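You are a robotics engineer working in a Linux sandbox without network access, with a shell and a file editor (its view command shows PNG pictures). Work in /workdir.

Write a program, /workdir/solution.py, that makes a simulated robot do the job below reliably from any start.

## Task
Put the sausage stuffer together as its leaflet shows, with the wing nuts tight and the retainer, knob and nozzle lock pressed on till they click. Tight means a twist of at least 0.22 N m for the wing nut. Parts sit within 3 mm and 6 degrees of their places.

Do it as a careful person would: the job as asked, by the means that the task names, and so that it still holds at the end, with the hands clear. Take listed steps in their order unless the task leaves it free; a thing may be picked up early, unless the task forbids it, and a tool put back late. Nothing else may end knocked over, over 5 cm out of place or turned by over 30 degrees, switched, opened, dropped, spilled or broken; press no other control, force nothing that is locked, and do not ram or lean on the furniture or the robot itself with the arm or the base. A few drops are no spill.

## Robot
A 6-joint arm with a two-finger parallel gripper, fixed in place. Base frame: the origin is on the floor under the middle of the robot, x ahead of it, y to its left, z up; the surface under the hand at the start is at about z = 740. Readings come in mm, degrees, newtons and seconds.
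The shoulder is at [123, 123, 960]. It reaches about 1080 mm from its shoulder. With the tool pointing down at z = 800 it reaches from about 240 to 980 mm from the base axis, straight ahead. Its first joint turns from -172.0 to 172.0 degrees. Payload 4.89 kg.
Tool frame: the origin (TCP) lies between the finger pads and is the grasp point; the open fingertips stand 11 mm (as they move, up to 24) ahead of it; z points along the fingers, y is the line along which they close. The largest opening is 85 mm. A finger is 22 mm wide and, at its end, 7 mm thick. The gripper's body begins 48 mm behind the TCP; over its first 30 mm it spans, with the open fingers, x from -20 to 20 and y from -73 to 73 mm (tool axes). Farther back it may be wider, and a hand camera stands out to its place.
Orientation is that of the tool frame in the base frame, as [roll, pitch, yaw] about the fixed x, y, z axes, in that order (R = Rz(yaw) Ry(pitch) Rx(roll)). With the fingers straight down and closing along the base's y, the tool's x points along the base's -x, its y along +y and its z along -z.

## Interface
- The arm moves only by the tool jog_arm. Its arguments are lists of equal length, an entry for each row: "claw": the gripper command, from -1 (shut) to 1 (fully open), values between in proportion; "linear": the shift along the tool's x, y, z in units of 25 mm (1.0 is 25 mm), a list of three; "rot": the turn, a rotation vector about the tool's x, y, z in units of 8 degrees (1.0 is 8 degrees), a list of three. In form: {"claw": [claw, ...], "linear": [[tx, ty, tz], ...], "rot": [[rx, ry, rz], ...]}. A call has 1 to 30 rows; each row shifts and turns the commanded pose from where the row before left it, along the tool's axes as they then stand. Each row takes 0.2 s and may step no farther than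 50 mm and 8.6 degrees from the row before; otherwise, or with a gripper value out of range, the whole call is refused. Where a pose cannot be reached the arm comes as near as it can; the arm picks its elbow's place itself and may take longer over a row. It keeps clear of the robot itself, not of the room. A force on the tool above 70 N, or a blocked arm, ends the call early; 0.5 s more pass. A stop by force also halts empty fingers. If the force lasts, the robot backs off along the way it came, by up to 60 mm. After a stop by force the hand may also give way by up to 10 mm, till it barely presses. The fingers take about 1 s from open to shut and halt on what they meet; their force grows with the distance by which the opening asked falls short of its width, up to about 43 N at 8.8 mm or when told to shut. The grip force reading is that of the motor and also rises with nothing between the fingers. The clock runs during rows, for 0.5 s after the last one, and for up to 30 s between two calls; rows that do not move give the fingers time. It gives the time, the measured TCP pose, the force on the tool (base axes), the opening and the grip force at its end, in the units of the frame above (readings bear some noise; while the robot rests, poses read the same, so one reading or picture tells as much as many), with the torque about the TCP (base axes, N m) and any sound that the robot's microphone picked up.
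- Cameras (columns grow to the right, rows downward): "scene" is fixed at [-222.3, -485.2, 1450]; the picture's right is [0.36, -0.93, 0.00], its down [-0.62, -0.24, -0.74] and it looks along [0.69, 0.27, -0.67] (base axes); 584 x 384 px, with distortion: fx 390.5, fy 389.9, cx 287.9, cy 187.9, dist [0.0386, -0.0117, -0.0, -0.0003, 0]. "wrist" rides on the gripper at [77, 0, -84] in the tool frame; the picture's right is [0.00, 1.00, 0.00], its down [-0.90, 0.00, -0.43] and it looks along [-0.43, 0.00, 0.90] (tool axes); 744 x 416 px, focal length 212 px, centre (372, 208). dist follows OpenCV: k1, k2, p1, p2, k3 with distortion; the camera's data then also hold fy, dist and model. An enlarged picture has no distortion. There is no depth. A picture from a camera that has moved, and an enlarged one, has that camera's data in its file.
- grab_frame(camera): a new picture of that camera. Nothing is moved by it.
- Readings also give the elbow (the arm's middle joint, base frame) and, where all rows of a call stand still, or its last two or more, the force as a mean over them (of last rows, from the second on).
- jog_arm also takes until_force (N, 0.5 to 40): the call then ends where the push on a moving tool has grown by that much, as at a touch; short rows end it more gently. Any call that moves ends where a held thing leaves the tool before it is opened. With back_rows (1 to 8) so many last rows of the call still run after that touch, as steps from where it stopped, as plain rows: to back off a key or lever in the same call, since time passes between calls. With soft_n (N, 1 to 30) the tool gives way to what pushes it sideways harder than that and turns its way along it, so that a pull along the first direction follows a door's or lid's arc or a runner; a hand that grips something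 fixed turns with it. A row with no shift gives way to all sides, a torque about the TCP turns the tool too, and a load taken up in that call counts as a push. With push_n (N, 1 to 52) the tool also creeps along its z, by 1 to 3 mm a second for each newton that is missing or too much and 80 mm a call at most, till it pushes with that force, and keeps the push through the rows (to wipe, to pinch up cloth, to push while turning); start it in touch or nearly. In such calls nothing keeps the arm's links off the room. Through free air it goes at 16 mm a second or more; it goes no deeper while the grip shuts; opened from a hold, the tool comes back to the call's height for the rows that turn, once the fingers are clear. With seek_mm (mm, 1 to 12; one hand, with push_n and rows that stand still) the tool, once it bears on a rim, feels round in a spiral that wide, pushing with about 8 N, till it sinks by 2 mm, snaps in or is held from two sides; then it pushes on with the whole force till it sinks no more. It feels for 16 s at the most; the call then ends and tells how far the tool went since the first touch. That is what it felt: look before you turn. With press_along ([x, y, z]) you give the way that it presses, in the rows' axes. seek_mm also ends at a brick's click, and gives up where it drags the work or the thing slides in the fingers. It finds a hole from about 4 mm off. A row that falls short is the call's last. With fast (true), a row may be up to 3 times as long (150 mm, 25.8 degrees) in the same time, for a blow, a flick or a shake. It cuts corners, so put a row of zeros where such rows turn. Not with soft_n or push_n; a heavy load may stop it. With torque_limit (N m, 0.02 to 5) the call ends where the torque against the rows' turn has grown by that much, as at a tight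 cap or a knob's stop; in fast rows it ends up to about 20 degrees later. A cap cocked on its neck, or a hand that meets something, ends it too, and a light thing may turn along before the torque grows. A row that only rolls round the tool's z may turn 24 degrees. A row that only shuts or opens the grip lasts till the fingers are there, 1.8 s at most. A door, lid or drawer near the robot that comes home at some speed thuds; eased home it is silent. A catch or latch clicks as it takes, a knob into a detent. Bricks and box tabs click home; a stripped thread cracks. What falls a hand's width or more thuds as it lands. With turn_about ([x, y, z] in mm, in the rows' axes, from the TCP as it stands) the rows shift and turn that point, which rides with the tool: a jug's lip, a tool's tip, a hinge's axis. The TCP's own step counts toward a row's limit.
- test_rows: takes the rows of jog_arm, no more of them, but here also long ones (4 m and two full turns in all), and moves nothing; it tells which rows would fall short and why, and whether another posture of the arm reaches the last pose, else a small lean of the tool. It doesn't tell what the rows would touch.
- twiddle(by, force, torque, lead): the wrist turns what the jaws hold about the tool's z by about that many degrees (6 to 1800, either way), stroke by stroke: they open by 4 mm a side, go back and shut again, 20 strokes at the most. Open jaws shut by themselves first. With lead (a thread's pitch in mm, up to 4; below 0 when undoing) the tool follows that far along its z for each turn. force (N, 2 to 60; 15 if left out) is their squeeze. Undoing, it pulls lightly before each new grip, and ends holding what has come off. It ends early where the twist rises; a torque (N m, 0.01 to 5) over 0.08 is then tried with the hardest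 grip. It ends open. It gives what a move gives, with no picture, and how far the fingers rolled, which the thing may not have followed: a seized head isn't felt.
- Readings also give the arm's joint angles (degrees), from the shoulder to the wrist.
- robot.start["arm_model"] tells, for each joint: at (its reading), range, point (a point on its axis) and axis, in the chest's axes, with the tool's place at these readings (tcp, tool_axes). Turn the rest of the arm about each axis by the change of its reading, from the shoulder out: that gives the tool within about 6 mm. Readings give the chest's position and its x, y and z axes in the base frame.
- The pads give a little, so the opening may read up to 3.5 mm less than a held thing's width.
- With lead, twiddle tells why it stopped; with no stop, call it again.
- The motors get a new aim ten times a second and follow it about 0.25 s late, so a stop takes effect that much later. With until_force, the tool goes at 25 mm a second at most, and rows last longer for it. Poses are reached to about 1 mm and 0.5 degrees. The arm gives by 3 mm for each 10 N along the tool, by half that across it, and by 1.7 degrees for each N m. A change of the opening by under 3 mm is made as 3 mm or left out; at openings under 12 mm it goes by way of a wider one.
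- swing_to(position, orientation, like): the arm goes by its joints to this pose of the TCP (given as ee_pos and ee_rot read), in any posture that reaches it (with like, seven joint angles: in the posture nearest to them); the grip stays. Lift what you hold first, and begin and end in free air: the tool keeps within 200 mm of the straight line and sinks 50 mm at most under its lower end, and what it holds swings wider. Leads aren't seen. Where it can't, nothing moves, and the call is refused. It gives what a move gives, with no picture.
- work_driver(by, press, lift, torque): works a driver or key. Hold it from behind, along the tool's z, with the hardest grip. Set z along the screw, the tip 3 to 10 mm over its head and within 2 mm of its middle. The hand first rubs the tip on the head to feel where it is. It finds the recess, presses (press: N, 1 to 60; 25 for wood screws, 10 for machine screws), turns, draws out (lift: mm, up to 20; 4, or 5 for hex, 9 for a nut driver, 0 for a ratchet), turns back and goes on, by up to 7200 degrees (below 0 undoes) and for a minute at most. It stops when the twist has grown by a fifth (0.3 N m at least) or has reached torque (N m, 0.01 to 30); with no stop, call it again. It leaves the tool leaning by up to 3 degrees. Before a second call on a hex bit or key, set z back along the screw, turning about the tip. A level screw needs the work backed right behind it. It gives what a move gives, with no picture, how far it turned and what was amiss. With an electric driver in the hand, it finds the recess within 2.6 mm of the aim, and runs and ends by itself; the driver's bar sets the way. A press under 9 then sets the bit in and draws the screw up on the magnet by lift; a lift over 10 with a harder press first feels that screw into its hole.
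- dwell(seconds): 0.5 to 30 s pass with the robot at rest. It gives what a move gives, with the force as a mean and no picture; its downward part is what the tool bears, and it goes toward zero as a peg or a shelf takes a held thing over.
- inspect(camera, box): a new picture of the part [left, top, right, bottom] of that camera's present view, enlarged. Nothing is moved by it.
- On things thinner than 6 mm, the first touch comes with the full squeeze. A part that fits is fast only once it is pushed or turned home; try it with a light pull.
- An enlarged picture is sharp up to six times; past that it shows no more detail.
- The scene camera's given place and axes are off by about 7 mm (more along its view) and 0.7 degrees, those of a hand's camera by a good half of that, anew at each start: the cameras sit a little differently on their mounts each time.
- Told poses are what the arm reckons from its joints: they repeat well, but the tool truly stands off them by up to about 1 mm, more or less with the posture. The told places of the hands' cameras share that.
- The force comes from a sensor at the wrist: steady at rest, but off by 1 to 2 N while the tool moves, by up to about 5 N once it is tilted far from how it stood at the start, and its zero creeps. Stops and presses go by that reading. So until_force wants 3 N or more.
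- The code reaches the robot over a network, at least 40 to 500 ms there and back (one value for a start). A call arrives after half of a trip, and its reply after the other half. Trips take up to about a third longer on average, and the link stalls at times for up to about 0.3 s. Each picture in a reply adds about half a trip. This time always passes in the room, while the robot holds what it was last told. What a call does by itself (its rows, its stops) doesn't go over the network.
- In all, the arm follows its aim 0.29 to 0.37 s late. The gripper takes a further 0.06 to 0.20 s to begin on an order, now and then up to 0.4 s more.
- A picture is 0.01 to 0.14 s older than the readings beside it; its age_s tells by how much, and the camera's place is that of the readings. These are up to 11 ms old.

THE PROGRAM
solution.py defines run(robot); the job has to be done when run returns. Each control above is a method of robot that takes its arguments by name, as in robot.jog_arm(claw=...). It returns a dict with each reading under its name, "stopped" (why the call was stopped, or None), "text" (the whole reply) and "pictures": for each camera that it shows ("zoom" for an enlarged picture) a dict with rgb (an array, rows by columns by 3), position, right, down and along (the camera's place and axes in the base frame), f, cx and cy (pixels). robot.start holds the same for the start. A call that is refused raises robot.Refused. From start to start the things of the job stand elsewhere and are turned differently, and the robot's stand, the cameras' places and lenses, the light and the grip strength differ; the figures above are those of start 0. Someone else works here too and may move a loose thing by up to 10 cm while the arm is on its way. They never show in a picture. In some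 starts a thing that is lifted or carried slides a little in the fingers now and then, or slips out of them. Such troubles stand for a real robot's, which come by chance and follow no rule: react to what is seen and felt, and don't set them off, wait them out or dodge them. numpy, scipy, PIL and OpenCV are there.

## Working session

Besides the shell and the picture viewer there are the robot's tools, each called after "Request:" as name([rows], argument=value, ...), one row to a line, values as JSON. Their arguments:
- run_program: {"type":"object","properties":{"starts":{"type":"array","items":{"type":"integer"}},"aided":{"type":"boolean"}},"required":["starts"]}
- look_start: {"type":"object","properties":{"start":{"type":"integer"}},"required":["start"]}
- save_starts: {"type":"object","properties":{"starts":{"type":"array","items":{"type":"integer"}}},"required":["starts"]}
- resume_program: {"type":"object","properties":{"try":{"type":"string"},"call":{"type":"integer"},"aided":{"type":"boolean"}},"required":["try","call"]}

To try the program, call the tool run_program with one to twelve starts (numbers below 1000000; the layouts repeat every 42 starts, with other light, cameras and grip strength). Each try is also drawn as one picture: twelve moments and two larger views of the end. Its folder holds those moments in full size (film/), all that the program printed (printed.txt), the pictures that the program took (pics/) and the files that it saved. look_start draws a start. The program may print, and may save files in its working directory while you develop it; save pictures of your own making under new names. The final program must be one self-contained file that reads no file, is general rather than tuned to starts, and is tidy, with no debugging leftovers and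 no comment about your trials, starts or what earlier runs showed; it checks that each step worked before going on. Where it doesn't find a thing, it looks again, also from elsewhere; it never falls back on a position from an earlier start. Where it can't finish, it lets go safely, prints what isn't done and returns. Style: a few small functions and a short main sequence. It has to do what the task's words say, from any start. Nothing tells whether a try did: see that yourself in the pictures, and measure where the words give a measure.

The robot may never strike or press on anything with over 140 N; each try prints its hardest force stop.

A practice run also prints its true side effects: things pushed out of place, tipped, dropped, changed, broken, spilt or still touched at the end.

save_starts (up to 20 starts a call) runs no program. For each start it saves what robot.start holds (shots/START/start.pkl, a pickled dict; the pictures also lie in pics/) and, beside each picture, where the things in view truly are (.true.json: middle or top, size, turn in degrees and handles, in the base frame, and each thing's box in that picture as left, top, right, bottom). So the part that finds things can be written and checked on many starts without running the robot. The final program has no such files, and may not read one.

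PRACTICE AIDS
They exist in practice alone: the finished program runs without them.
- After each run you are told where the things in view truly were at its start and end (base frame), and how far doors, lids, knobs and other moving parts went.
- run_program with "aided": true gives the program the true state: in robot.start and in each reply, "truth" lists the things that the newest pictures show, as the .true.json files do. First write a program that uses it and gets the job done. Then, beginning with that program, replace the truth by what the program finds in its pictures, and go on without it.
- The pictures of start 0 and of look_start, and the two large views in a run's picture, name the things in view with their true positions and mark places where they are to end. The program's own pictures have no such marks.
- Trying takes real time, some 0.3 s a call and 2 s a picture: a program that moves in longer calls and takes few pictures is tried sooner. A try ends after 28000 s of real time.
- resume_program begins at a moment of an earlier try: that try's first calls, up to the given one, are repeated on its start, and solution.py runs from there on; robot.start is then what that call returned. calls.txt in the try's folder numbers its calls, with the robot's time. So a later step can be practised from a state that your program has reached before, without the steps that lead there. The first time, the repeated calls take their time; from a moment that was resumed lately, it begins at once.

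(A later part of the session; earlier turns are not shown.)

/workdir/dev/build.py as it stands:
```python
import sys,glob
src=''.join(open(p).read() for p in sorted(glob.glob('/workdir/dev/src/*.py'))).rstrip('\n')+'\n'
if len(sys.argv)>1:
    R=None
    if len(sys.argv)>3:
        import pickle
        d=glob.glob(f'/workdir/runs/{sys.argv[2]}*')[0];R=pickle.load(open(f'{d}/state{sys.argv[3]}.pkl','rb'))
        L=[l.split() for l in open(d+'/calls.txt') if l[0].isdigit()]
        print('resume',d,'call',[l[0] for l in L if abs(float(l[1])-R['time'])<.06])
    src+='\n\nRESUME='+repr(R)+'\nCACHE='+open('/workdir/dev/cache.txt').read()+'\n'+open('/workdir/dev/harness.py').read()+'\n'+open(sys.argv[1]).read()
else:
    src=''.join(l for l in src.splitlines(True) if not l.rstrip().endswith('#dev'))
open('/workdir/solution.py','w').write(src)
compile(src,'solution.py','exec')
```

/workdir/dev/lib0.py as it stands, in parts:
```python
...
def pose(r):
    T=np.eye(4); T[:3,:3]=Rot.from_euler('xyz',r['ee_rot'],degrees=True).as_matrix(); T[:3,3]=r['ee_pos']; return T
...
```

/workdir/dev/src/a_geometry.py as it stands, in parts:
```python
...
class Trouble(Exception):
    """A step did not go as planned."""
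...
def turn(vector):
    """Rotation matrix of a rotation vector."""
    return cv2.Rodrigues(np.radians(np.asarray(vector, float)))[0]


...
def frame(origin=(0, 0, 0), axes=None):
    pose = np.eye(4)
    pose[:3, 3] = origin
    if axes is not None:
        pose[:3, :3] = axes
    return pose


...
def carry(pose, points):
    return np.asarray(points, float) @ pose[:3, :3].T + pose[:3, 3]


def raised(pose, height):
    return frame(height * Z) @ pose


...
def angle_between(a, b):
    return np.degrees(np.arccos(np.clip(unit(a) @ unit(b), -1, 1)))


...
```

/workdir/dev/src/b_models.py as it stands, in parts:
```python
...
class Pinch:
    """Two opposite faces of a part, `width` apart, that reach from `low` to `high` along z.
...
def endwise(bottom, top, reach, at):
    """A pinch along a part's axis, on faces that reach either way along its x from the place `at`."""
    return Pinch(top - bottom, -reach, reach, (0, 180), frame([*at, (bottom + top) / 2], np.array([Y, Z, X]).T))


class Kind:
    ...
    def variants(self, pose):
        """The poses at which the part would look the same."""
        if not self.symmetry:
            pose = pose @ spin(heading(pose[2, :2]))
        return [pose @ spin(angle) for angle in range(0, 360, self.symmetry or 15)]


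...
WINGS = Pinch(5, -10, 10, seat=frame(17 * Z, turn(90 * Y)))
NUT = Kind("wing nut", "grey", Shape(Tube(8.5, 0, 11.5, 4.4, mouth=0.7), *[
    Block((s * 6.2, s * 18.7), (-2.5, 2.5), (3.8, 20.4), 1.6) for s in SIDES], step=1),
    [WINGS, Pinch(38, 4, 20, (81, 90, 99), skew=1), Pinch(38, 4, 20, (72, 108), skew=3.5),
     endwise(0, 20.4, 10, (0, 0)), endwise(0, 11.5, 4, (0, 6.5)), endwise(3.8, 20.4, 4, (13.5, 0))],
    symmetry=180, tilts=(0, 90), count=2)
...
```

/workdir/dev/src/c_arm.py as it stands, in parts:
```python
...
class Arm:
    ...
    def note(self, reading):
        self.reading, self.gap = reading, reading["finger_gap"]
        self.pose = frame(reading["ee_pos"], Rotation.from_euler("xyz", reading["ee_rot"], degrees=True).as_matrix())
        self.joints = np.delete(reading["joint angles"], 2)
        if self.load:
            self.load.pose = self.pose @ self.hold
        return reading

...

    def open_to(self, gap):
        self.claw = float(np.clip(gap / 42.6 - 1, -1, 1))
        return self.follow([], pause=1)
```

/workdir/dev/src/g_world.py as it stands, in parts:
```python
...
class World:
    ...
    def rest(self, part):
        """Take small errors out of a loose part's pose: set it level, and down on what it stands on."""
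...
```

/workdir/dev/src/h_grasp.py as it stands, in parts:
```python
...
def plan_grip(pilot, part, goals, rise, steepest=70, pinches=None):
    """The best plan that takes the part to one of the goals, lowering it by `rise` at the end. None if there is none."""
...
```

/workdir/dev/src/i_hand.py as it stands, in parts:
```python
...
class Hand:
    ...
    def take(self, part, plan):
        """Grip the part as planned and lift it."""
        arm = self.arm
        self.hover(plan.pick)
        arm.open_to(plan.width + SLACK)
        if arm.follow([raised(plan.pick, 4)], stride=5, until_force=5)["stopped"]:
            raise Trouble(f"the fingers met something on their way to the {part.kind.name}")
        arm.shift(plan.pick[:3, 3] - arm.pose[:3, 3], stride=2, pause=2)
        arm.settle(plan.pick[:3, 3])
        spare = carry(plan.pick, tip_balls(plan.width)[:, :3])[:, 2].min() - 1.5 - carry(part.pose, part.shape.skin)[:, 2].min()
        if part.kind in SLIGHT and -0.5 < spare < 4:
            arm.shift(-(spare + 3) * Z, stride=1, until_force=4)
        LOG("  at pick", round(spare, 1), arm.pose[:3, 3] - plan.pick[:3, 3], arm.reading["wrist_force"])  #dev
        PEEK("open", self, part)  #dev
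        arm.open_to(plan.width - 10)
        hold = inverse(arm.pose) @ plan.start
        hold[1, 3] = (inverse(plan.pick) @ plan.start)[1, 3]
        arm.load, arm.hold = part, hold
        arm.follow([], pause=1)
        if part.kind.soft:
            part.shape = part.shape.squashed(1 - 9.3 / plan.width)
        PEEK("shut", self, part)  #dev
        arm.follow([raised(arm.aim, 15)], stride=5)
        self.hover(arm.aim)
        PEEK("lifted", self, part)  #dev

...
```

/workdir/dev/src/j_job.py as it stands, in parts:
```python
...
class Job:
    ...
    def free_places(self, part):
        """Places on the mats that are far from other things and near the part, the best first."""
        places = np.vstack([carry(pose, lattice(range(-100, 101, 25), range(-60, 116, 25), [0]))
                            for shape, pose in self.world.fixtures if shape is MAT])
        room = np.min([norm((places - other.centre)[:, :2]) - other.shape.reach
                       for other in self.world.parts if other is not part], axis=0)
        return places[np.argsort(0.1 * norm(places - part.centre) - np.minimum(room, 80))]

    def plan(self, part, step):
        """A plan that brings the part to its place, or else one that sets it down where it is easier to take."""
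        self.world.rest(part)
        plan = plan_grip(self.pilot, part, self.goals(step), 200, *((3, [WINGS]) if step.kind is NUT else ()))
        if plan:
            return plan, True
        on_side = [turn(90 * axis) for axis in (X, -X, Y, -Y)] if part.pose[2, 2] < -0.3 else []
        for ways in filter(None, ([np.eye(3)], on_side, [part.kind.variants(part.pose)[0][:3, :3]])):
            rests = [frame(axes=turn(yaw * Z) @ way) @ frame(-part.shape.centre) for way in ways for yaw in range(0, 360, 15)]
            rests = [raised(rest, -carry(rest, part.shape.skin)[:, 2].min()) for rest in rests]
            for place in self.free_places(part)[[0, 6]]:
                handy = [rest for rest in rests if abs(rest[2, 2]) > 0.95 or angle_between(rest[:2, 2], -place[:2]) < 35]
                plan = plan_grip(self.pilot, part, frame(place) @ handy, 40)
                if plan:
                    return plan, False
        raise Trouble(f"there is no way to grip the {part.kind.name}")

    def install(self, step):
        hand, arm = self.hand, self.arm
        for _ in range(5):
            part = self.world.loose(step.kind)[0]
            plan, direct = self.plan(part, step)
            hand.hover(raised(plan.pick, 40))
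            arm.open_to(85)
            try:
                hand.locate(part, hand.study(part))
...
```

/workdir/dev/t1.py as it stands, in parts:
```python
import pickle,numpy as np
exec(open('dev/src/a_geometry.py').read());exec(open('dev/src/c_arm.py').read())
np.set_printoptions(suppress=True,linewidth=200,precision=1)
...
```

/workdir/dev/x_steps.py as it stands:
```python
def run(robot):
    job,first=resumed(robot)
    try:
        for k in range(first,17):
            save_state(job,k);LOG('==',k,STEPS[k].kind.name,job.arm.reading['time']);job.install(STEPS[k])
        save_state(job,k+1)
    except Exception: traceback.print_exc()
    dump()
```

```bash
cd /workdir/dev; export OMP_NUM_THREADS=1
python - <<'EOF'
p='src/b_models.py';s=open(p).read()
s=s.replace('''    [WINGS, Pinch(38, 4, 20, (81, 90, 99), skew=1), Pinch(38, 4, 20, (72, 108), skew=3.5),
     endwise(0, 20.4, 10, (0, 0)), endwise(0, 11.5, 4, (0, 6.5)), endwise(3.8, 20.4, 4, (13.5, 0))],''','''    [WINGS, Pinch(38, 4, 20, (81, 90, 99), skew=1), endwise(0, 20.4, 10, (0, 0)), endwise(0, 11.5, 4, (0, 6.5)),
     endwise(3.8, 20.4, 4, (13.5, 0))],''')
open(p,'w').write(s)
p='src/c_arm.py';s=open(p).read()
a=s.index("    def open_to")
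s=s[:a]+'''    def open_to(self, *gaps):
        """Bring the fingers to each of these openings in turn."""
        claws, still = np.clip(np.array(gaps) / 42.6 - 1, -1, 1).tolist(), [[0, 0, 0]] * len(gaps)
        self.claw = claws[-1]
        return self.note(self.robot.jog_arm(claw=claws, linear=still, rot=still))

    def grip(self, width):
        """Shut on a thing of this width, in small steps so as not to flick it away."""
        return self.open_to(*[gap for gap in width + np.array([6.5, 3, -0.5, -4]) if gap > 12], width - 10)
'''
open(p,'w').write(s)
p='src/i_hand.py';s=open(p).read()
s=s.replace("arm.open_to(plan.width - 10)","arm.grip(plan.width)")
open(p,'w').write(s)
p='src/j_job.py';s=open(p).read()
a=s.index("    def plan(self");b=s.index("    def install")
s=s[:a]+'''    def detours(self, part):
        """Sets of poses at which the part could be set down to be taken anew, the most helpful first."""
        on_side = [turn(90 * axis) for axis in (X, -X, Y, -Y)] if part.pose[2, 2] < -0.3 else []
        for ways in filter(None, ([np.eye(3)], on_side, [part.kind.variants(part.pose)[0][:3, :3]])):
            rests = [frame(axes=turn(yaw * Z) @ way) @ frame(-part.shape.centre) for way in ways for yaw in range(0, 360, 15)]
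            rests = [raised(rest, -carry(rest, part.shape.skin)[:, 2].min()) for rest in rests]
            for place in self.free_places(part)[[0, 6]]:
                yield [frame(place) @ rest for rest in rests
                       if abs(rest[2, 2]) > 0.95 or angle_between(rest[:2, 2], -place[:2]) < 35]

    def plan(self, part, step):
        """A plan that brings the part to its place, or else one that sets it down where it is easier to take."""
        self.world.rest(part)
        direct = plan_grip(self.pilot, part, self.goals(step), 200, *((3, [WINGS]) if step.kind is NUT else ()))
        plans = [direct]
        for goals in self.detours(part):
            if any(plan and plan.cost < 12 for plan in plans):
                break
            plans.append(plan_grip(self.pilot, part, goals, 40))
        if not any(plans):
            raise Trouble(f"there is no way to grip the {part.kind.name}")
        best = min(filter(None, plans), key=lambda plan: plan.cost)
        return best, best is direct

'''+s[b:]
open(p,'w').write(s)
EOF
(timeout 280 python t22.py nut 0 1 2 3 4 & timeout 280 python t22.py nut 5 6 7 8 9 > /tmp/o; wait; cat /tmp/o) | grep -v ' D '| cut -c 17-; python build.py x_steps.py 015 10
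```

```text
  2.5s r cost  8.2 w 38.0 parttilt  92 pick  38 lean  -6 place  54 cam  -81 high origin in tool [-7.   0.  28.9] tips over foot 0.8
  0.5s r cost  7.1 w 38.0 parttilt  93 pick  27 lean   2 place  66 cam  -75 high origin in tool [-11.3  -0.   25.9] tips over foot 1.6

  0.7s r cost  1.6 w 20.4 parttilt  91 pick   1 lean  -1 place   1 cam  -45      origin in tool [ -0.  -10.2  19.2] tips over foot 4.2
  0.7s r cost  1.4 w 20.4 parttilt  91 pick   1 lean  -1 place   1 cam  -45      origin in tool [ -0.  -10.2  19.2] tips over foot 4.2
  0.7s r cost  1.4 w 20.4 parttilt  91 pick   1 lean  -1 place   1 cam  -45      origin in tool [ -0.  -10.2  19.2] tips over foot 4.2
  0.8s r cost  1.4 w 20.4 parttilt  91 pick   1 lean  -1 place   1 cam  -45      origin in tool [ -0.  -10.2  19.2] tips over foot 4.2
  1.0s r cost  2.5 w 20.4 parttilt  93 pick   3 lean   3 place   3 cam -162      origin in tool [ 0.  10.2 19.2] tips over foot 3.4
  0.9s r cost  2.0 w 20.4 parttilt  93 pick   3 lean  -3 place   3 cam  -42      origin in tool [ -0.  -10.2  19.2] tips over foot 3.4
  1.0s r cost  1.9 w 20.4 parttilt  93 pick   3 lean  -3 place   3 cam  -42      origin in tool [ -0.  -10.2  19.2] tips over foot 3.4
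  0.9s r cost  1.9 w 20.4 parttilt  93 pick   3 lean  -3 place   3 cam  -42      origin in tool [ -0.  -10.2  19.2] tips over foot 3.4

  0.8s r cost  1.7 w 20.4 parttilt  91 pick   2 lean  -1 place   2 cam  -48      origin in tool [  3.2 -10.2  20.3] tips over foot 4.0
  0.8s r cost  1.7 w 20.4 parttilt  91 pick   2 lean  -1 place   2 cam  -48      origin in tool [  3.2 -10.2  20.3] tips over foot 4.0
  0.7s r cost  1.7 w 20.4 parttilt  91 pick   2 lean  -1 place   2 cam  -48      origin in tool [  3.2 -10.2  20.3] tips over foot 4.0
  0.7s r cost  1.7 w 20.4 parttilt  91 pick   2 lean  -1 place   2 cam  -48      origin in tool [  3.2 -10.2  20.3] tips over foot 4.0
  0.8s r cost  7.1 w 11.5 parttilt  91 pick  18 lean  -1 place  18 cam  -44 low  origin in tool [ 7.1 -5.8 24.4] tips over foot 7.5
  0.7s r cost  1.7 w 20.4 parttilt  91 pick   1 lean  -1 place   1 cam  -44      origin in tool [ -3.2 -10.2  20.3] tips over foot 4.1
  0.8s r cost  1.7 w 20.4 parttilt  91 pick   1 lean  -1 place   1 cam  -44      origin in tool [ -3.2 -10.2  20.3] tips over foot 4.1
  0.8s r cost  1.7 w 20.4 parttilt  91 pick   1 lean  -1 place   1 cam  -44      origin in tool [ -3.2 -10.2  20.3] tips over foot 4.1

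  0.6s r cost  7.2 w 38.0 parttilt 136 pick   2 lean  -0 place  48 cam  -60 high origin in tool [-16.8   0.    7.9] tips over foot 1.1
  0.4s r cost  5.6 w 38.0 parttilt  90 pick  60 lean  -0 place  30 cam  -45 low  origin in tool [ 0.3  0.  30.5] tips over foot 3.1

  0.8s r cost  2.3 w 11.5 parttilt  89 pick   7 lean   1 place   7 cam  -38 high origin in tool [-6.3 -5.7 23.8] tips over foot 7.3
  0.3s r cost  8.4 w 38.0 parttilt  89 pick  47 lean   8 place  42 cam  -36 high origin in tool [-4.6  0.  31.6] tips over foot 0.3
  1.8s r cost  2.0 w 20.4 parttilt  92 pick   3 lean  -2 place   3 cam  -40      origin in tool [ -0.  -10.2  19.2] tips over foot 2.6
  0.5s r cost  6.2 w 38.0 parttilt  92 pick  56 lean   3 place  36 cam  -45 low  origin in tool [ 1.6 -0.  30.6] tips over foot 2.3

  3.3s r cost  2.3 w 38.0 parttilt  93 pick   3 lean  -1 place   3 cam  -54      origin in tool [-14.6   0.   17.2] tips over foot 3.4
  0.4s r cost  6.1 w 38.0 parttilt  93 pick  57 lean   1 place  36 cam  -45 low  origin in tool [ 3.2 -0.  30.8] tips over foot 1.6
  0.4s r cost  6.2 w 38.0 parttilt  91 pick  67 lean  -4 place  24 cam  -45 low  origin in tool [-1.   0.  31.2] tips over foot 0.1
  1.7s r cost  1.3 w 38.0 parttilt   0 pick   0 lean   0 place   0 cam  -45      origin in tool [ 0.   0.  26.8] tips over foot 4.0
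  2.1s r cost  1.3 w 38.0 parttilt   0 pick   0 lean   0 place   0 cam  -45      origin in tool [ 0.   0.  26.8] tips over foot 4.0
  1.9s r cost  1.3 w 38.0 parttilt   0 pick   0 lean   0 place   0 cam  -45      origin in tool [ 0.   0.  26.8] tips over foot 4.0

  0.8s r cost  1.8 w 20.4 parttilt  92 pick   2 lean  -2 place   2 cam  -39      origin in tool [ -0.  -10.2  19.2] tips over foot 3.8
  1.0s r cost  1.5 w 20.4 parttilt  92 pick   2 lean  -2 place   2 cam  -39      origin in tool [ -0.  -10.2  19.2] tips over foot 3.8
  0.9s r cost  1.5 w 20.4 parttilt  92 pick   2 lean  -2 place   2 cam  -39      origin in tool [ -0.  -10.2  19.2] tips over foot 3.8
  0.9s r cost  1.5 w 20.4 parttilt  92 pick   2 lean  -2 place   2 cam  -39      origin in tool [ -0.  -10.2  19.2] tips over foot 3.8
  0.8s r cost  1.9 w 20.4 parttilt  91 pick   3 lean   1 place   3 cam -163      origin in tool [-0.  10.2 19.2] tips over foot 3.1
  0.8s r cost  1.8 w 20.4 parttilt  91 pick   3 lean  -1 place   3 cam  -43      origin in tool [  0.  -10.2  19.2] tips over foot 3.1
  1.0s r cost  1.7 w 20.4 parttilt  91 pick   3 lean  -1 place   3 cam  -43      origin in tool [  0.  -10.2  19.2] tips over foot 3.1
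  1.0s r cost  1.7 w 20.4 parttilt  91 pick   3 lean  -1 place   3 cam  -43      origin in tool [  0.  -10.2  19.2] tips over foot 3.1

  0.5s r cost  9.9 w 38.0 parttilt  80 pick  34 lean  12 place  48 cam  -21 high origin in tool [-7.9 -0.  31.1] tips over foot 1.1
  0.4s r cost  5.9 w 38.0 parttilt  92 pick  56 lean   1 place  36 cam  -51 low  origin in tool [ 3.2  0.  29.8] tips over foot 1.2

  0.7s r cost  3.7 w 11.5 parttilt  90 pick   0 lean   0 place   0 cam   -4      origin in tool [ 5.8 -5.8 26.4] tips over foot 10.4
  0.2s r cost 10.0 w 38.0 parttilt  90 pick  25 lean  -9 place  66 cam  -39 high origin in tool [-11.3   0.   26.9] tips over foot -0.0
  0.7s r cost  1.8 w 20.4 parttilt  91 pick   2 lean   1 place   2 cam -173      origin in tool [ 0.  10.2 19.2] tips over foot 3.5
  0.7s r cost  1.7 w 20.4 parttilt  91 pick   2 lean  -1 place   2 cam  -38      origin in tool [ -0.  -10.2  19.2] tips over foot 3.5
  0.7s r cost  1.6 w 20.4 parttilt  91 pick   2 lean  -1 place   2 cam  -38      origin in tool [ -0.  -10.2  19.2] tips over foot 3.5
  0.7s r cost  1.6 w 20.4 parttilt  91 pick   2 lean  -1 place   2 cam  -38      origin in tool [ -0.  -10.2  19.2] tips over foot 3.5

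  0.7s r cost  2.0 w 20.4 parttilt  91 pick   2 lean  -1 place   2 cam  -35      origin in tool [  3.2 -10.2  20.3] tips over foot 4.0
  0.3s r cost  9.0 w 38.0 parttilt  91 pick  56 lean  -8 place  36 cam  -66 low  origin in tool [ 1.6 -0.  30.6] tips over foot -0.1
resume /workdir/runs/015_start0 call ['576']
```

Request:
resume_program(try="015_start0", call=576, aided=true)

```text
start 0: the program ran to its end; ended at 969 s after 112 calls; force stops 0; side effects: stuffer nut0 is still touched; picture: runs/021_start0/film.png
truly, at the start (base frame, mm): outlet cup middle [748.0, -74.0, 774.0], turned -136.0 degrees; gasket middle [785.0, 117.0, 760.0], turned -136.0 degrees; plunger middle [827.0, -154.0, 839.0], turned -136.0 degrees; piston seal middle [724.0, 58.0, 761.0], turned -136.0 degrees; barrel middle [885.0, -28.0, 810.0], turned -135.0 degrees; cross head middle [838.0, 32.0, 756.0], turned 37.0 degrees; guide bush middle [363.0, -566.0, 760.0], turned -63.0 degrees; washer middle [367.0, -282.0, 759.0], turned -137.0 degrees; washer middle [316.0, -330.0, 759.0], turned -137.0 degrees; steel nozzle middle [168.0, -470.0, 752.0], turned 50.0 degrees; wide nozzle middle [445.0, -457.0, 792.0], turned 70.0 degrees; thin nozzle middle [396.0, -359.0, 782.0], turned -142.0 degrees; retainer disc middle [679.0, 14.0, 755.0], turned -120.0 degrees; wing nut middle [553.0, -442.0, 758.0], turned -94.0 degrees; wing nut middle [363.0, -425.0, 758.0], turned 49.0 degrees; palm knob middle [493.0, -496.0, 768.0], turned 31.0 degrees
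truly, at the end (base frame, mm): outlet cup middle [619.0, -265.0, 779.0], turned -136.0 degrees; plunger middle [629.0, -276.0, 881.0], turned -134.0 degrees; barrel middle [629.0, -276.0, 852.0], turned -52.0 degrees; cross head middle [629.0, -276.0, 918.0], turned 45.0 degrees; guide bush middle [628.0, -275.0, 925.0], turned -60.0 degrees; washer middle [673.0, -231.0, 926.0], turned -154.0 degrees; washer middle [584.0, -319.0, 926.0], turned -138.0 degrees; steel nozzle middle [168.0, -470.0, 752.0], turned 50.0 degrees; wide nozzle middle [445.0, -457.0, 792.0], turned 70.0 degrees; thin nozzle middle [396.0, -359.0, 782.0], turned -142.0 degrees; wing nut middle [584.0, -319.0, 948.0], turned 90.0 degrees; wing nut middle [361.0, -427.0, 758.0], turned 49.0 degrees; palm knob middle [493.0, -496.0, 768.0], turned 31.0 degrees; nozzle lock middle [290.0, -371.0, 758.0], turned 57.0 degrees; stuffer base middle [611.0, -257.0, 841.0], turned -135.0 degrees; stuffer leaflet middle [780.0, -427.0, 873.0], turned -135.0 degrees
== 10 wing nut 820.2
  locate wing nut 0.85 moved [-1.36 -2.59 -0.04] tilt 90.6 at [167.34  73.29   3.18]
  plan False 1.8 tilt 1 origin in tool [ -0.   -10.2   19.23]
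  at pick 3.3 [ 0.15  0.54 -4.45] [-0.7, -0.9, 0.5]
  peek open 0.86 [-0.45 -0.59  1.45 -2.56 -0.01 -0.69] gap 30.4 0.0
  peek shut 0.87 [-0.7   0.14  2.04 -1.35 -0.   -0.37] gap 20.9 40.4
  peek lifted 0.85 [ 1.07 -0.01 -0.48 -0.9   0.   -0.76] gap 20.9 41.5
  peek hover 0.82 [-2.54 -0.22  4.09  1.01  0.    0.38] gap 20.9 41.6
  lower 0.3 off [0.48 0.75] [-0.9, -0.2, 0.4] [-0.01, -0.12, 0.0] stopped in row 9: the for None
  peek down 0.88 [-1.36  0.03  2.14 -1.05 -0.    0.27] gap 20.9 41.3
  locate wing nut 0.91 moved [-0.03  0.07 -0.47] tilt 91.4 at [390.98  62.32   2.76]
  plan False 7.9 tilt 50 origin in tool [ 4.6  -0.   31.64]
  at pick 0.5 [ 0.02  0.13 -0.38] [0.1, -0.2, -0.4]
  peek open 0.81 [-3.69  0.4   5.71 -1.17  3.4   1.06] gap 48.4 0.2
  peek shut 0.81 [-3.72  0.08  5.83 -1.35  3.14  1.23] gap 38.0 40.6
  peek lifted 0.83 [-2.77  0.    3.66  0.6  -0.51 -0.53] gap 38.0 40.3
  peek hover 0.89 [-0.12 -0.2  -0.32 -0.4   0.68  0.36] gap 38.0 40.1
  lower 0.4 off [-0.23  0.02] [-1.5, 0.2, 4.3] [-0.02, -0.06, -0.04] None None
  peek down 0.90 [-0.37 -0.23 -0.11 -0.36 -0.06  0.32] gap 38.0 40.1
  locate wing nut 0.78 moved [ 0.32 -0.15  0.37] tilt 1.7 at [386.65  54.63  -5.22]
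  plan True 1.4 tilt 0 origin in tool [ 0.    0.   36.39]
  at pick 12.0 [-0.11 -0.05 -0.39] [-0.8, 0.3, 0.1]
  peek open 0.86 [-0.89 -0.15  0.15 -0.16  0.79  0.  ] gap 15.1 0.1
  peek shut 0.71 [-0.13 -0.3  -0.64  0.14  1.2  -0.  ] gap 4.9 40.8
  peek lifted 0.68 [-1.22 -0.09  0.54 -0.15  1.31  0.  ] gap 4.9 40.3
  peek hover 0.76 [-0.62 -0.04  0.15 -0.57 -0.9   0.  ] gap 4.9 40.1
  lower -0.8 off [-0.47 -0.39] [0.6, 0.4, 1.0] [-0.04, 0.05, -0.03] None None
Traceback (most recent call last):
  File "solution.py", line 1432, in run
    save_state(job,k);LOG('==',k,STEPS[k].kind.name,job.arm.reading['time']);job.install(STEPS[k])
                                                                             ~~~~~~~~~~~^^^^^^^^^^
  File "solution.py", line 1333, in install
    step.finish(hand, plan.goal)
    ~~~~~~~~~~~^^^^^^^^^^^^^^^^^
  File "solution.py", line 1363, in start_thread
    raise Trouble("stop")
<run_path>.Trouble: stop
```

```bash
cd /workdir/dev; ls; wc -l src/*.py
```

```text
build.py
cache.txt
conv.py
crops.py
dc.py
dev1.py
df.py
dims.py
dims2.py
dims3.py
dp.py
dv.py
dz.py
geo.py
grip.py
harness.py
lib0.py
load.py
m.png
m2.png
mkcache.py
mont.py
off.py
ortho.py
s.png
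sheet.py
src
stack.py
sv.py
t1.py
t10.py
t11.py
t12.py
t13.py
t14.py
t15.py
t16.py
t17.py
t18.py
t19.py
t2.py
t20.py
t21.py
t22.py
t23.py
t3.py
t4.py
t5.py
t6.py
t7.py
t8.py
t9.py
tri.py
truth.py
world0.pkl
world1.pkl
world2.pkl
world3.pkl
world4.pkl
world5.pkl
world6.pkl
world7.pkl
world8.pkl
world9.pkl
x_first.py
x_nut.py
x_ring.py
x_servo.py
x_steps.py
x_survey.py
x_survey2.py
x_touch.py
  220 src/a_geometry.py
  137 src/b_models.py
  135 src/c_arm.py
  215 src/d_vision.py
   62 src/e_setup.py
  103 src/f_find.py
  106 src/g_world.py
  100 src/h_grasp.py
   97 src/i_hand.py
   75 src/ia_search.py
  135 src/j_job.py
 1385 total
```

```bash
cd /workdir/dev; cat src/a_geometry.py src/b_models.py
```

```text
"""Assembles the sausage stuffer in the order of its leaflet.

Lengths are in mm and angles in degrees; a pose is a 4 x 4 matrix in the robot's base frame.
"""
import copy
import functools
import itertools

import cv2
import numpy as np
from scipy.spatial.transform import Rotation

X, Y, Z = np.eye(3)
RANDOM = np.random.default_rng(0)
TABLE_TOP, MAT_TOP, PLATE_TOP = 740.0, 750.0, 755.3


class Trouble(Exception):
    """A step did not go as planned."""


# ---------------------------------------------------------------- poses

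def turn(vector):
    """Rotation matrix of a rotation vector."""
    return cv2.Rodrigues(np.radians(np.asarray(vector, float)))[0]


def twist(matrix):
    """Rotation vector of a rotation matrix."""
    return Rotation.from_matrix(matrix[:3, :3]).as_rotvec(degrees=True)


def frame(origin=(0, 0, 0), axes=None):
    pose = np.eye(4)
    pose[:3, 3] = origin
    if axes is not None:
        pose[:3, :3] = axes
    return pose


def spin(angle, axis=Z):
    return frame(axes=turn(angle * axis))


def inverse(pose):
    return frame(-pose[:3, :3].T @ pose[:3, 3], pose[:3, :3].T)


def carry(pose, points):
    return np.asarray(points, float) @ pose[:3, :3].T + pose[:3, 3]


def raised(pose, height):
    return frame(height * Z) @ pose


def levelled(pose, height):
    """The pose set upright at this height."""
    return frame([*pose[:2, 3], height], turn(heading(pose[:3, 0]) * Z))


def norm(vectors):
    return np.linalg.norm(vectors, axis=-1)


def unit(vectors):
    return vectors / (norm(vectors)[..., None] + 1e-12)


def heading(vector):
    return np.degrees(np.arctan2(vector[1], vector[0]))


def tween(poses, step):
    """The poses with others between them, no more than `step` mm or half as many degrees apart."""
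    dense = [poses[0]]
    for a, b in zip(poses, poses[1:]):
        shift, rotation = b[:3, 3] - a[:3, 3], twist(inverse(a) @ b)
        shares = np.linspace(0, 1, int(max(norm(shift), 2 * norm(rotation)) / step) + 2)[1:]
        dense += [frame(a[:3, 3] + share * shift, a[:3, :3] @ turn(share * rotation)) for share in shares]
    return dense


def lattice(*ranges):
    """All points with a coordinate from each range."""
    return np.array(list(itertools.product(*ranges)), float)


def angle_between(a, b):
    return np.degrees(np.arccos(np.clip(unit(a) @ unit(b), -1, 1)))


# ---------------------------------------------------------------- solids
# An edge sample is a row (point, tangent, radius); with a radius it stands for the outline of a rod.

def line_samples(a, b, radius, step):
    a, b = np.array(a, float), np.array(b, float)
    count = max(1, round(norm(b - a) / step))
    points = a + np.outer((np.arange(count) + 0.5) / count, b - a)
    sides = (radius, -radius) if radius else (0,)
    return np.vstack([np.c_[points, np.tile([*unit(b - a), r], (count, 1))] for r in sides])


def circle_samples(centre, radius, step):
    count = max(8, round(2 * np.pi * radius / step))
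    angle = (np.arange(count) + 0.5) * 2 * np.pi / count
    c, s, zero = np.cos(angle), np.sin(angle), np.zeros(count)
    return np.c_[np.asarray(centre) + radius * np.c_[c, s, zero], -s, c, zero, zero]


class Tube:
    """An upright cylinder. It may have a bore with a chamfered `mouth`, and bevels (width, height) at top and foot."""

    def __init__(self, radius, bottom, top, bore=0, at=(0, 0), bevel=(0, 0), foot=(0, 0), mouth=0):
        self.radius, self.bottom, self.top = radius, bottom, top
        self.bore, self.at, self.bevel, self.foot, self.mouth = bore, at, bevel, foot, mouth

    def distance(self, points):
        r, z = np.hypot(points[..., 0] - self.at[0], points[..., 1] - self.at[1]), points[..., 2]
        a = np.maximum(r - self.radius, self.bore - r) if self.bore else r - self.radius
        b = np.maximum(self.bottom - z, z - self.top)
        gap = np.hypot(np.maximum(a, 0), np.maximum(b, 0)) + np.minimum(np.maximum(a, b), 0)
        for (width, height), beyond in ((self.bevel, z - self.top), (self.foot, self.bottom - z)):
            if width:
                gap = np.maximum(gap, ((r - self.radius + width) * height + beyond * width) / np.hypot(width, height))
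        return np.maximum(gap, (self.bore + self.mouth - r + b) / np.sqrt(2)) if self.mouth else gap

    def edges(self, step):
        low, high = self.bottom + self.foot[1], self.top - self.bevel[1]
        rings = {(self.radius, low), (self.radius, high), (self.radius - self.foot[0], self.bottom),
                 (self.radius - self.bevel[0], self.top), (self.bore, self.bottom + self.mouth),
                 (self.bore, self.top - self.mouth), *((self.bore + self.mouth, z) for z in (self.bottom, self.top))}
        sides = line_samples([*self.at, low], [*self.at, high], self.radius, step)
        return np.vstack([sides] + [circle_samples([*self.at, z], r, step) for r, z in sorted(rings) if r])


class Block:
    """A box over three ranges, its edges rounded by `soft`."""

    def __init__(self, xs, ys, zs, soft=0):
        low, high = np.sort([xs, ys, zs]).T
        self.centre, self.half, self.soft = (low + high) / 2, (high - low) / 2 - soft, soft

    def distance(self, points):
        q = np.abs(points - self.centre) - self.half
        return norm(np.maximum(q, 0)) + np.minimum(q.max(-1), 0) - self.soft

    def edges(self, step):
        lines = []
        for axis, signs in itertools.product(range(3), itertools.product((-1, 1), repeat=2)):
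            ends = [self.centre + self.half * np.insert(signs, axis, end) for end in (-1, 1)]
            lines.append(line_samples(*ends, self.soft, step))
        return np.vstack(lines)


class Shape:
    """A union of solids; `marks` are further level circles (centre, radius) that show on it."""

    def __init__(self, *solids, marks=(), step=1.5):
        self.solids = solids
        samples = np.vstack([s.edges(step) for s in solids])
        samples = np.vstack([samples[~self.seams(samples)]] + [circle_samples(*m, step) for m in marks])
        self.points, self.tangents, self.radii = samples[:, :3], samples[:, 3:6], samples[:, 6]
        self.skin = np.vstack([self.outline(eye)[0] for eye in 1e4 * np.array([X + Z, Y + Z])])
        low, high = self.skin.min(0), self.skin.max(0)
        self.centre, self.reach = (low + high) / 2, norm(high - low) / 2
        scatter = RANDOM.uniform(low, high, (2000, 3))
        self.core = scatter[self.distance(scatter) < -0.5][:100]

    def distance(self, points):
        return np.min([s.distance(points) for s in self.solids], axis=0)

    def squashed(self, factor):
        """This shape, made narrower along y."""
        other, scale = copy.copy(self), np.array([1, factor, 1])
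        other.points, other.tangents, other.core = self.points * scale, unit(self.tangents * scale), self.core * scale
        other.distance = lambda points: self.distance(points / scale)
        return other

    def seams(self, samples):
        """Which edge samples lie buried, or where one solid runs smoothly into the next."""
        across = unit(np.cross(samples[:, 3:6], (0.31, 0.53, 0.79)))
        probes = [np.cos(a) * across + np.sin(a) * np.cross(samples[:, 3:6], across) for a in np.arange(32) * np.pi / 16]
        inside = (self.distance(samples[:, :3] + 0.3 * np.array(probes)) < 0).mean(0)
        return (samples[:, 6] == 0) & ((np.abs(inside - 0.5) < 0.07) | (inside > 0.9))

    def outline(self, eye, pick=slice(None)):
        """Points and tangents of the edges as they lie for a viewer at `eye`."""
        points, tangents, radii = self.points[pick], self.tangents[pick], self.radii[pick, None]
        toward = eye - points
        toward -= tangents * (toward * tangents).sum(-1, keepdims=True)
        far = norm(toward)[..., None] + 1e-9
        sine = np.clip(radii / far, -1, 1)
        aside = sine * toward + np.sqrt(1 - sine ** 2) * np.cross(tangents, toward)
        return points + radii * aside / far, tangents

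    def hides(self, points, eye):
        """Which of the points this shape hides from `eye`."""
        rays, depth = unit(eye - points), np.full(len(points), 0.7)
        nearest = ((self.centre - points) * rays).sum(1)
        end = np.minimum(norm(eye - points), nearest + self.reach)
        hidden = np.zeros(len(points), bool)
        live = np.flatnonzero(norm(points + rays * nearest[:, None] - self.centre) < self.reach + 1)
        while len(live):
            gap = self.distance(points[live] + rays[live] * depth[live, None])
            hidden[live] = gap < -0.1
            depth[live] += np.maximum(gap, 0) + 0.8 + 0.02 * depth[live]
            live = live[~hidden[live] & (depth[live] < end[live])]
        return hidden

    @functools.cache
    def facing(self, direction):
        """Indices of some edge samples that show from far off in this direction."""
        eye = self.centre + 400 * unit(np.array(direction, float))
        points, tangents = self.outline(eye)
        keep = np.flatnonzero(np.abs(tangents @ unit(eye - self.centre)) < 0.9)
        keep = RANDOM.permutation(keep)[:400]
        return keep[~self.hides(points[keep], eye)][:70]


# ---------------------------------------------------------------- the kit
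# The base's frame lies on its plate between the posts: x to the right, y to the back, z up.

SIDES = (1, -1)
POST_X, PEG_X, PEG_Y = 62, 82, -73
CHAMFERS = dict(bevel=(0.4, 0.4), foot=(0.4, 0.4), mouth=0.7)
BASE = Shape(Block((-110, 110), (-105, 55), (-12.5, 0), 3),
             *[Tube(6.4, 0, 156.3, at=(s * POST_X, 0), bevel=(0.5, 0.5)) for s in SIDES],
             *[Tube(3.9, 156.3, 184.5, at=(s * POST_X, 0), bevel=(0.8, 0.8)) for s in SIDES],
             Tube(6.55, 0, 20.5, at=(-PEG_X, PEG_Y), bevel=(1.2, 1.2)),
             Tube(3.45, 0, 20.5, at=(PEG_X, PEG_Y), bevel=(1.2, 1.2)), step=3)
MAT = Shape(Block((-130, 130), (-165, 165), (-10, 0), 1), Block((-130, 130), (159, 165), (-10, 15), 1), step=6)
RAILS = Shape(*[Block((x - 9.5, x + 9.5), (-146, -84), (0, 8)) for x in (-86, 0)], step=50)
STANDS = Shape(*[Tube(8, 0, 8, at=(x, -126)) for x in (-91, -21)], Block((69, 101), (-112, -103), (0, 13)), step=50)
TABLE = Shape(Block((-900, 900), (-255, 600), (-60, 0)), step=1000)
LEAFLET = Shape(Block((-225, 225), (-10, 20), (-10, 305)), step=500)
LEAFLET_POSE = frame((0, 128, -15), turn(-25 * X))


class Pinch:
    """Two opposite faces of a part, `width` apart, that reach from `low` to `high` along z.

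    The fingers close along y, turned to one of the `headings`, and touch `skew` to either side of the z axis.
    These axes are the part's own unless `seat` gives others.
    """

    def __init__(self, width, low, high, headings=(0,), seat=np.eye(4), skew=0):
        self.width, self.low, self.high, self.headings, self.seat, self.skew = width, low, high, headings, seat, skew


def endwise(bottom, top, reach, at):
    """A pinch along a part's axis, on faces that reach either way along its x from the place `at`."""
    return Pinch(top - bottom, -reach, reach, (0, 180), frame([*at, (bottom + top) / 2], np.array([Y, Z, X]).T))


class Kind:
    """A kind of part, its origin in the middle of its underside.

    `symmetry` is the turn about z that leaves it the same (0 for a round part), `tilts` are the turns about x
    at which it commonly rests, and a `soft` part squashes in the fingers.
    """

    def __init__(self, name, paint, shape, pinches, symmetry=0, tilts=(0,), count=1, soft=False):
        self.name, self.paint, self.shape, self.pinches = name, paint, shape, pinches
        self.symmetry, self.tilts, self.count, self.soft = symmetry, tilts, count, soft

    def variants(self, pose):
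        """The poses at which the part would look the same."""
        if not self.symmetry:
            pose = pose @ spin(heading(pose[2, :2]))
        return [pose @ spin(angle) for angle in range(0, 360, self.symmetry or 15)]


def nozzle(name, radius, length, tilts):
    shape = Shape(Tube(15, 0, 3, radius - 2.1), Tube(radius, 3, length, radius - 2.1))
    return Kind(name, "grey", shape, [Pinch(2 * radius, 3, length)], tilts=tilts)


CUP = Kind("outlet cup", "grey", Shape(
    Tube(29.3, 0, 32), Tube(29.3, 32, 48, 26.8), Block((-18.7, 18.7), (-49.5, -20), (0, 31.5)),
    *[Block((s * 16, s * 18.7), (-58, -49.5), (0, 31.5)) for s in SIDES],
    *[Block((s * 11, s * 18.7), (-58, -54.5), (0, 31.5)) for s in SIDES],
    Tube(3, 31.5, 43, at=(0, -42), bevel=(0.7, 0.7)), marks=[((0, 0, 32), 10.9)]),
    [Pinch(58.6, 0, 48, range(0, 360, 15))], symmetry=360)
GASKET = Kind("gasket", "red", Shape(Tube(26, 0, 5, 17)), [Pinch(52, 0, 5)], soft=True)
PLUNGER = Kind("plunger", "grey", Shape(Tube(23, 0, 8), Tube(14, 8, 12.3), Tube(6, 12.3, 178, bevel=(1.3, 1.3))),
               [Pinch(12, 13, 176)])
SEAL = Kind("piston seal", "blue", Shape(Tube(23, 0, 6, 14.5)), [Pinch(46, 0, 6)], soft=True)
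RETAINER = Kind("retainer disc", "grey", Shape(Tube(22, 0, 11, 6.2, bevel=(1.7, 1.7), foot=(1.7, 1.7))),
                [Pinch(44, 1.7, 9.3)], tilts=(0, 24))
BARREL = Kind("barrel", "mirror", Shape(Tube(26, 0, 120, 24)), [Pinch(52, 0, 120)])
HEAD = Kind("cross head", "red", Shape(Block((-78, 78), (-24, 24), (0, 12)), marks=[
    ((0, 0, 12), 10.1), *[((s * POST_X, 0, 12), 4.6) for s in SIDES]]), [Pinch(48, 0, 12)], symmetry=180)
BUSH = Kind("guide bush", "yellow", Shape(Tube(9.55, 0, 10, 6.4), Tube(15, 10, 21, 6.4, **CHAMFERS)),
            [Pinch(30, 10, 21)], tilts=range(0, 181, 30))
WASHER = Kind("washer", "grey", Shape(Tube(12, 0, 3, 4.4, **CHAMFERS), step=1), [Pinch(24, 0, 3)], count=2)
WINGS = Pinch(5, -10, 10, seat=frame(17 * Z, turn(90 * Y)))
NUT = Kind("wing nut", "grey", Shape(Tube(8.5, 0, 11.5, 4.4, mouth=0.7), *[
    Block((s * 6.2, s * 18.7), (-2.5, 2.5), (3.8, 20.4), 1.6) for s in SIDES], step=1),
    [WINGS, Pinch(38, 4, 20, (81, 90, 99), skew=1), endwise(0, 20.4, 10, (0, 0)), endwise(0, 11.5, 4, (0, 6.5)),
     endwise(3.8, 20.4, 4, (13.5, 0))],
    symmetry=180, tilts=(0, 90), count=2)
KNOB = Kind("palm knob", "grey", Shape(Tube(12.75, 0, 19), Tube(21, 19, 37, bevel=(7, 6))), [Pinch(42, 19, 31)],
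            tilts=(0, 65, 90))
STEEL = nozzle("steel nozzle", 8.3, 75, (85, 100))
LOCK = Kind("nozzle lock", "yellow", Shape(Block((-19, 19), (-16, 9), (0, 16)), marks=[((0, 0, 16), 3.3)]),
            [Pinch(38, 0, 16, (90, 270), seat=frame(-3.5 * Y))], symmetry=360)
WIDE = nozzle("wide nozzle", 9.5, 85, (0, 94))
THIN = nozzle("thin nozzle", 6.2, 65, (0, 98))
KINDS = (CUP, GASKET, PLUNGER, SEAL, RETAINER, BARREL, HEAD, BUSH, WASHER, NUT, KNOB, STEEL, LOCK, WIDE, THIN)
SLIGHT = (GASKET, SEAL, WASHER, NUT)


# ---------------------------------------------------------------- the gripper, in the tool's frame

CAMERA_MOUNT = frame((77, 0, -84.2), turn(90 * Z) @ turn(-25.5 * X))


def fingertip(gap):
    """How far the fingertips stand ahead of the TCP at this opening."""
    return np.sqrt(57.15 ** 2 - (gap / 2 - 5.2) ** 2) - 32.7


def finger_shape(gap):
    """The fingers as they block the hand camera's view."""
    tip, inner = fingertip(gap), gap / 2
    pads = [Block((-12, 12), (s * (inner - 0.5), s * (inner + 8)), (tip - 38, tip + 1)) for s in SIDES]
    backs = [Block((-9, 9), (s * (inner + 6), s * (inner + 15)), (tip - 40, tip - 5)) for s in SIDES]
    links = [Block((-18, 18), (s * inner, s * 75), (-90, tip - 36)) for s in SIDES]
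    return Shape(*pads, *backs, *links, Block((-21, 21), (-45, 45), (-90, -46)), step=50)


def balls(xs, ys, zs, radius):
    centres = lattice(xs, ys, zs)
    return np.c_[centres, np.full(len(centres), radius)]


def tip_balls(gap):
    """Balls (centre, radius) along the edges of the fingertips."""
    return balls((-9.5, -3, 3, 9.5), np.outer(SIDES, (gap / 2 + 1.5, gap / 2 + 5.5)).ravel(), [fingertip(gap) - 1.5], 1.5)


@functools.cache
def hand_balls(gap):
    """Balls (centre, radius) that fill the hand at this opening, with some room to spare round its body."""
    tip, inner = fingertip(gap), gap / 2
    knuckle, joint = np.array([inner + 7.5, tip - 43.5]), np.array([inner + 25.5, tip - 50.5])
    bars = np.vstack([np.linspace(knuckle, (13, -88), 4), np.linspace(joint, (55 + gap / 12, -65 - 0.28 * gap), 4)])
    half = np.vstack([
        balls((-7.5, -2.5, 2.5, 7.5), [inner + 3.5], tip - np.linspace(3.5, 34, 6), 3.5),
        balls((-3.5, 3.5), [inner + 9.5], tip - np.linspace(10.5, 34, 4), 4.5),
        *[balls((-11, 0, 11), [y], [z], 9.5) for y, z in bars],
        balls((-10, 10), [7], [-57], 12), balls([0], [20], [-80], 26), balls([-45], [7], (-92, -105, -118), 15),
        balls([82], [8], (-99, -104), 20), balls([52], [0], [-119], 14), balls([0], [0], range(-125, -240, -25), 42)])
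    return np.vstack([tip_balls(gap), half, half * [1, -1, 1, 1]])
```

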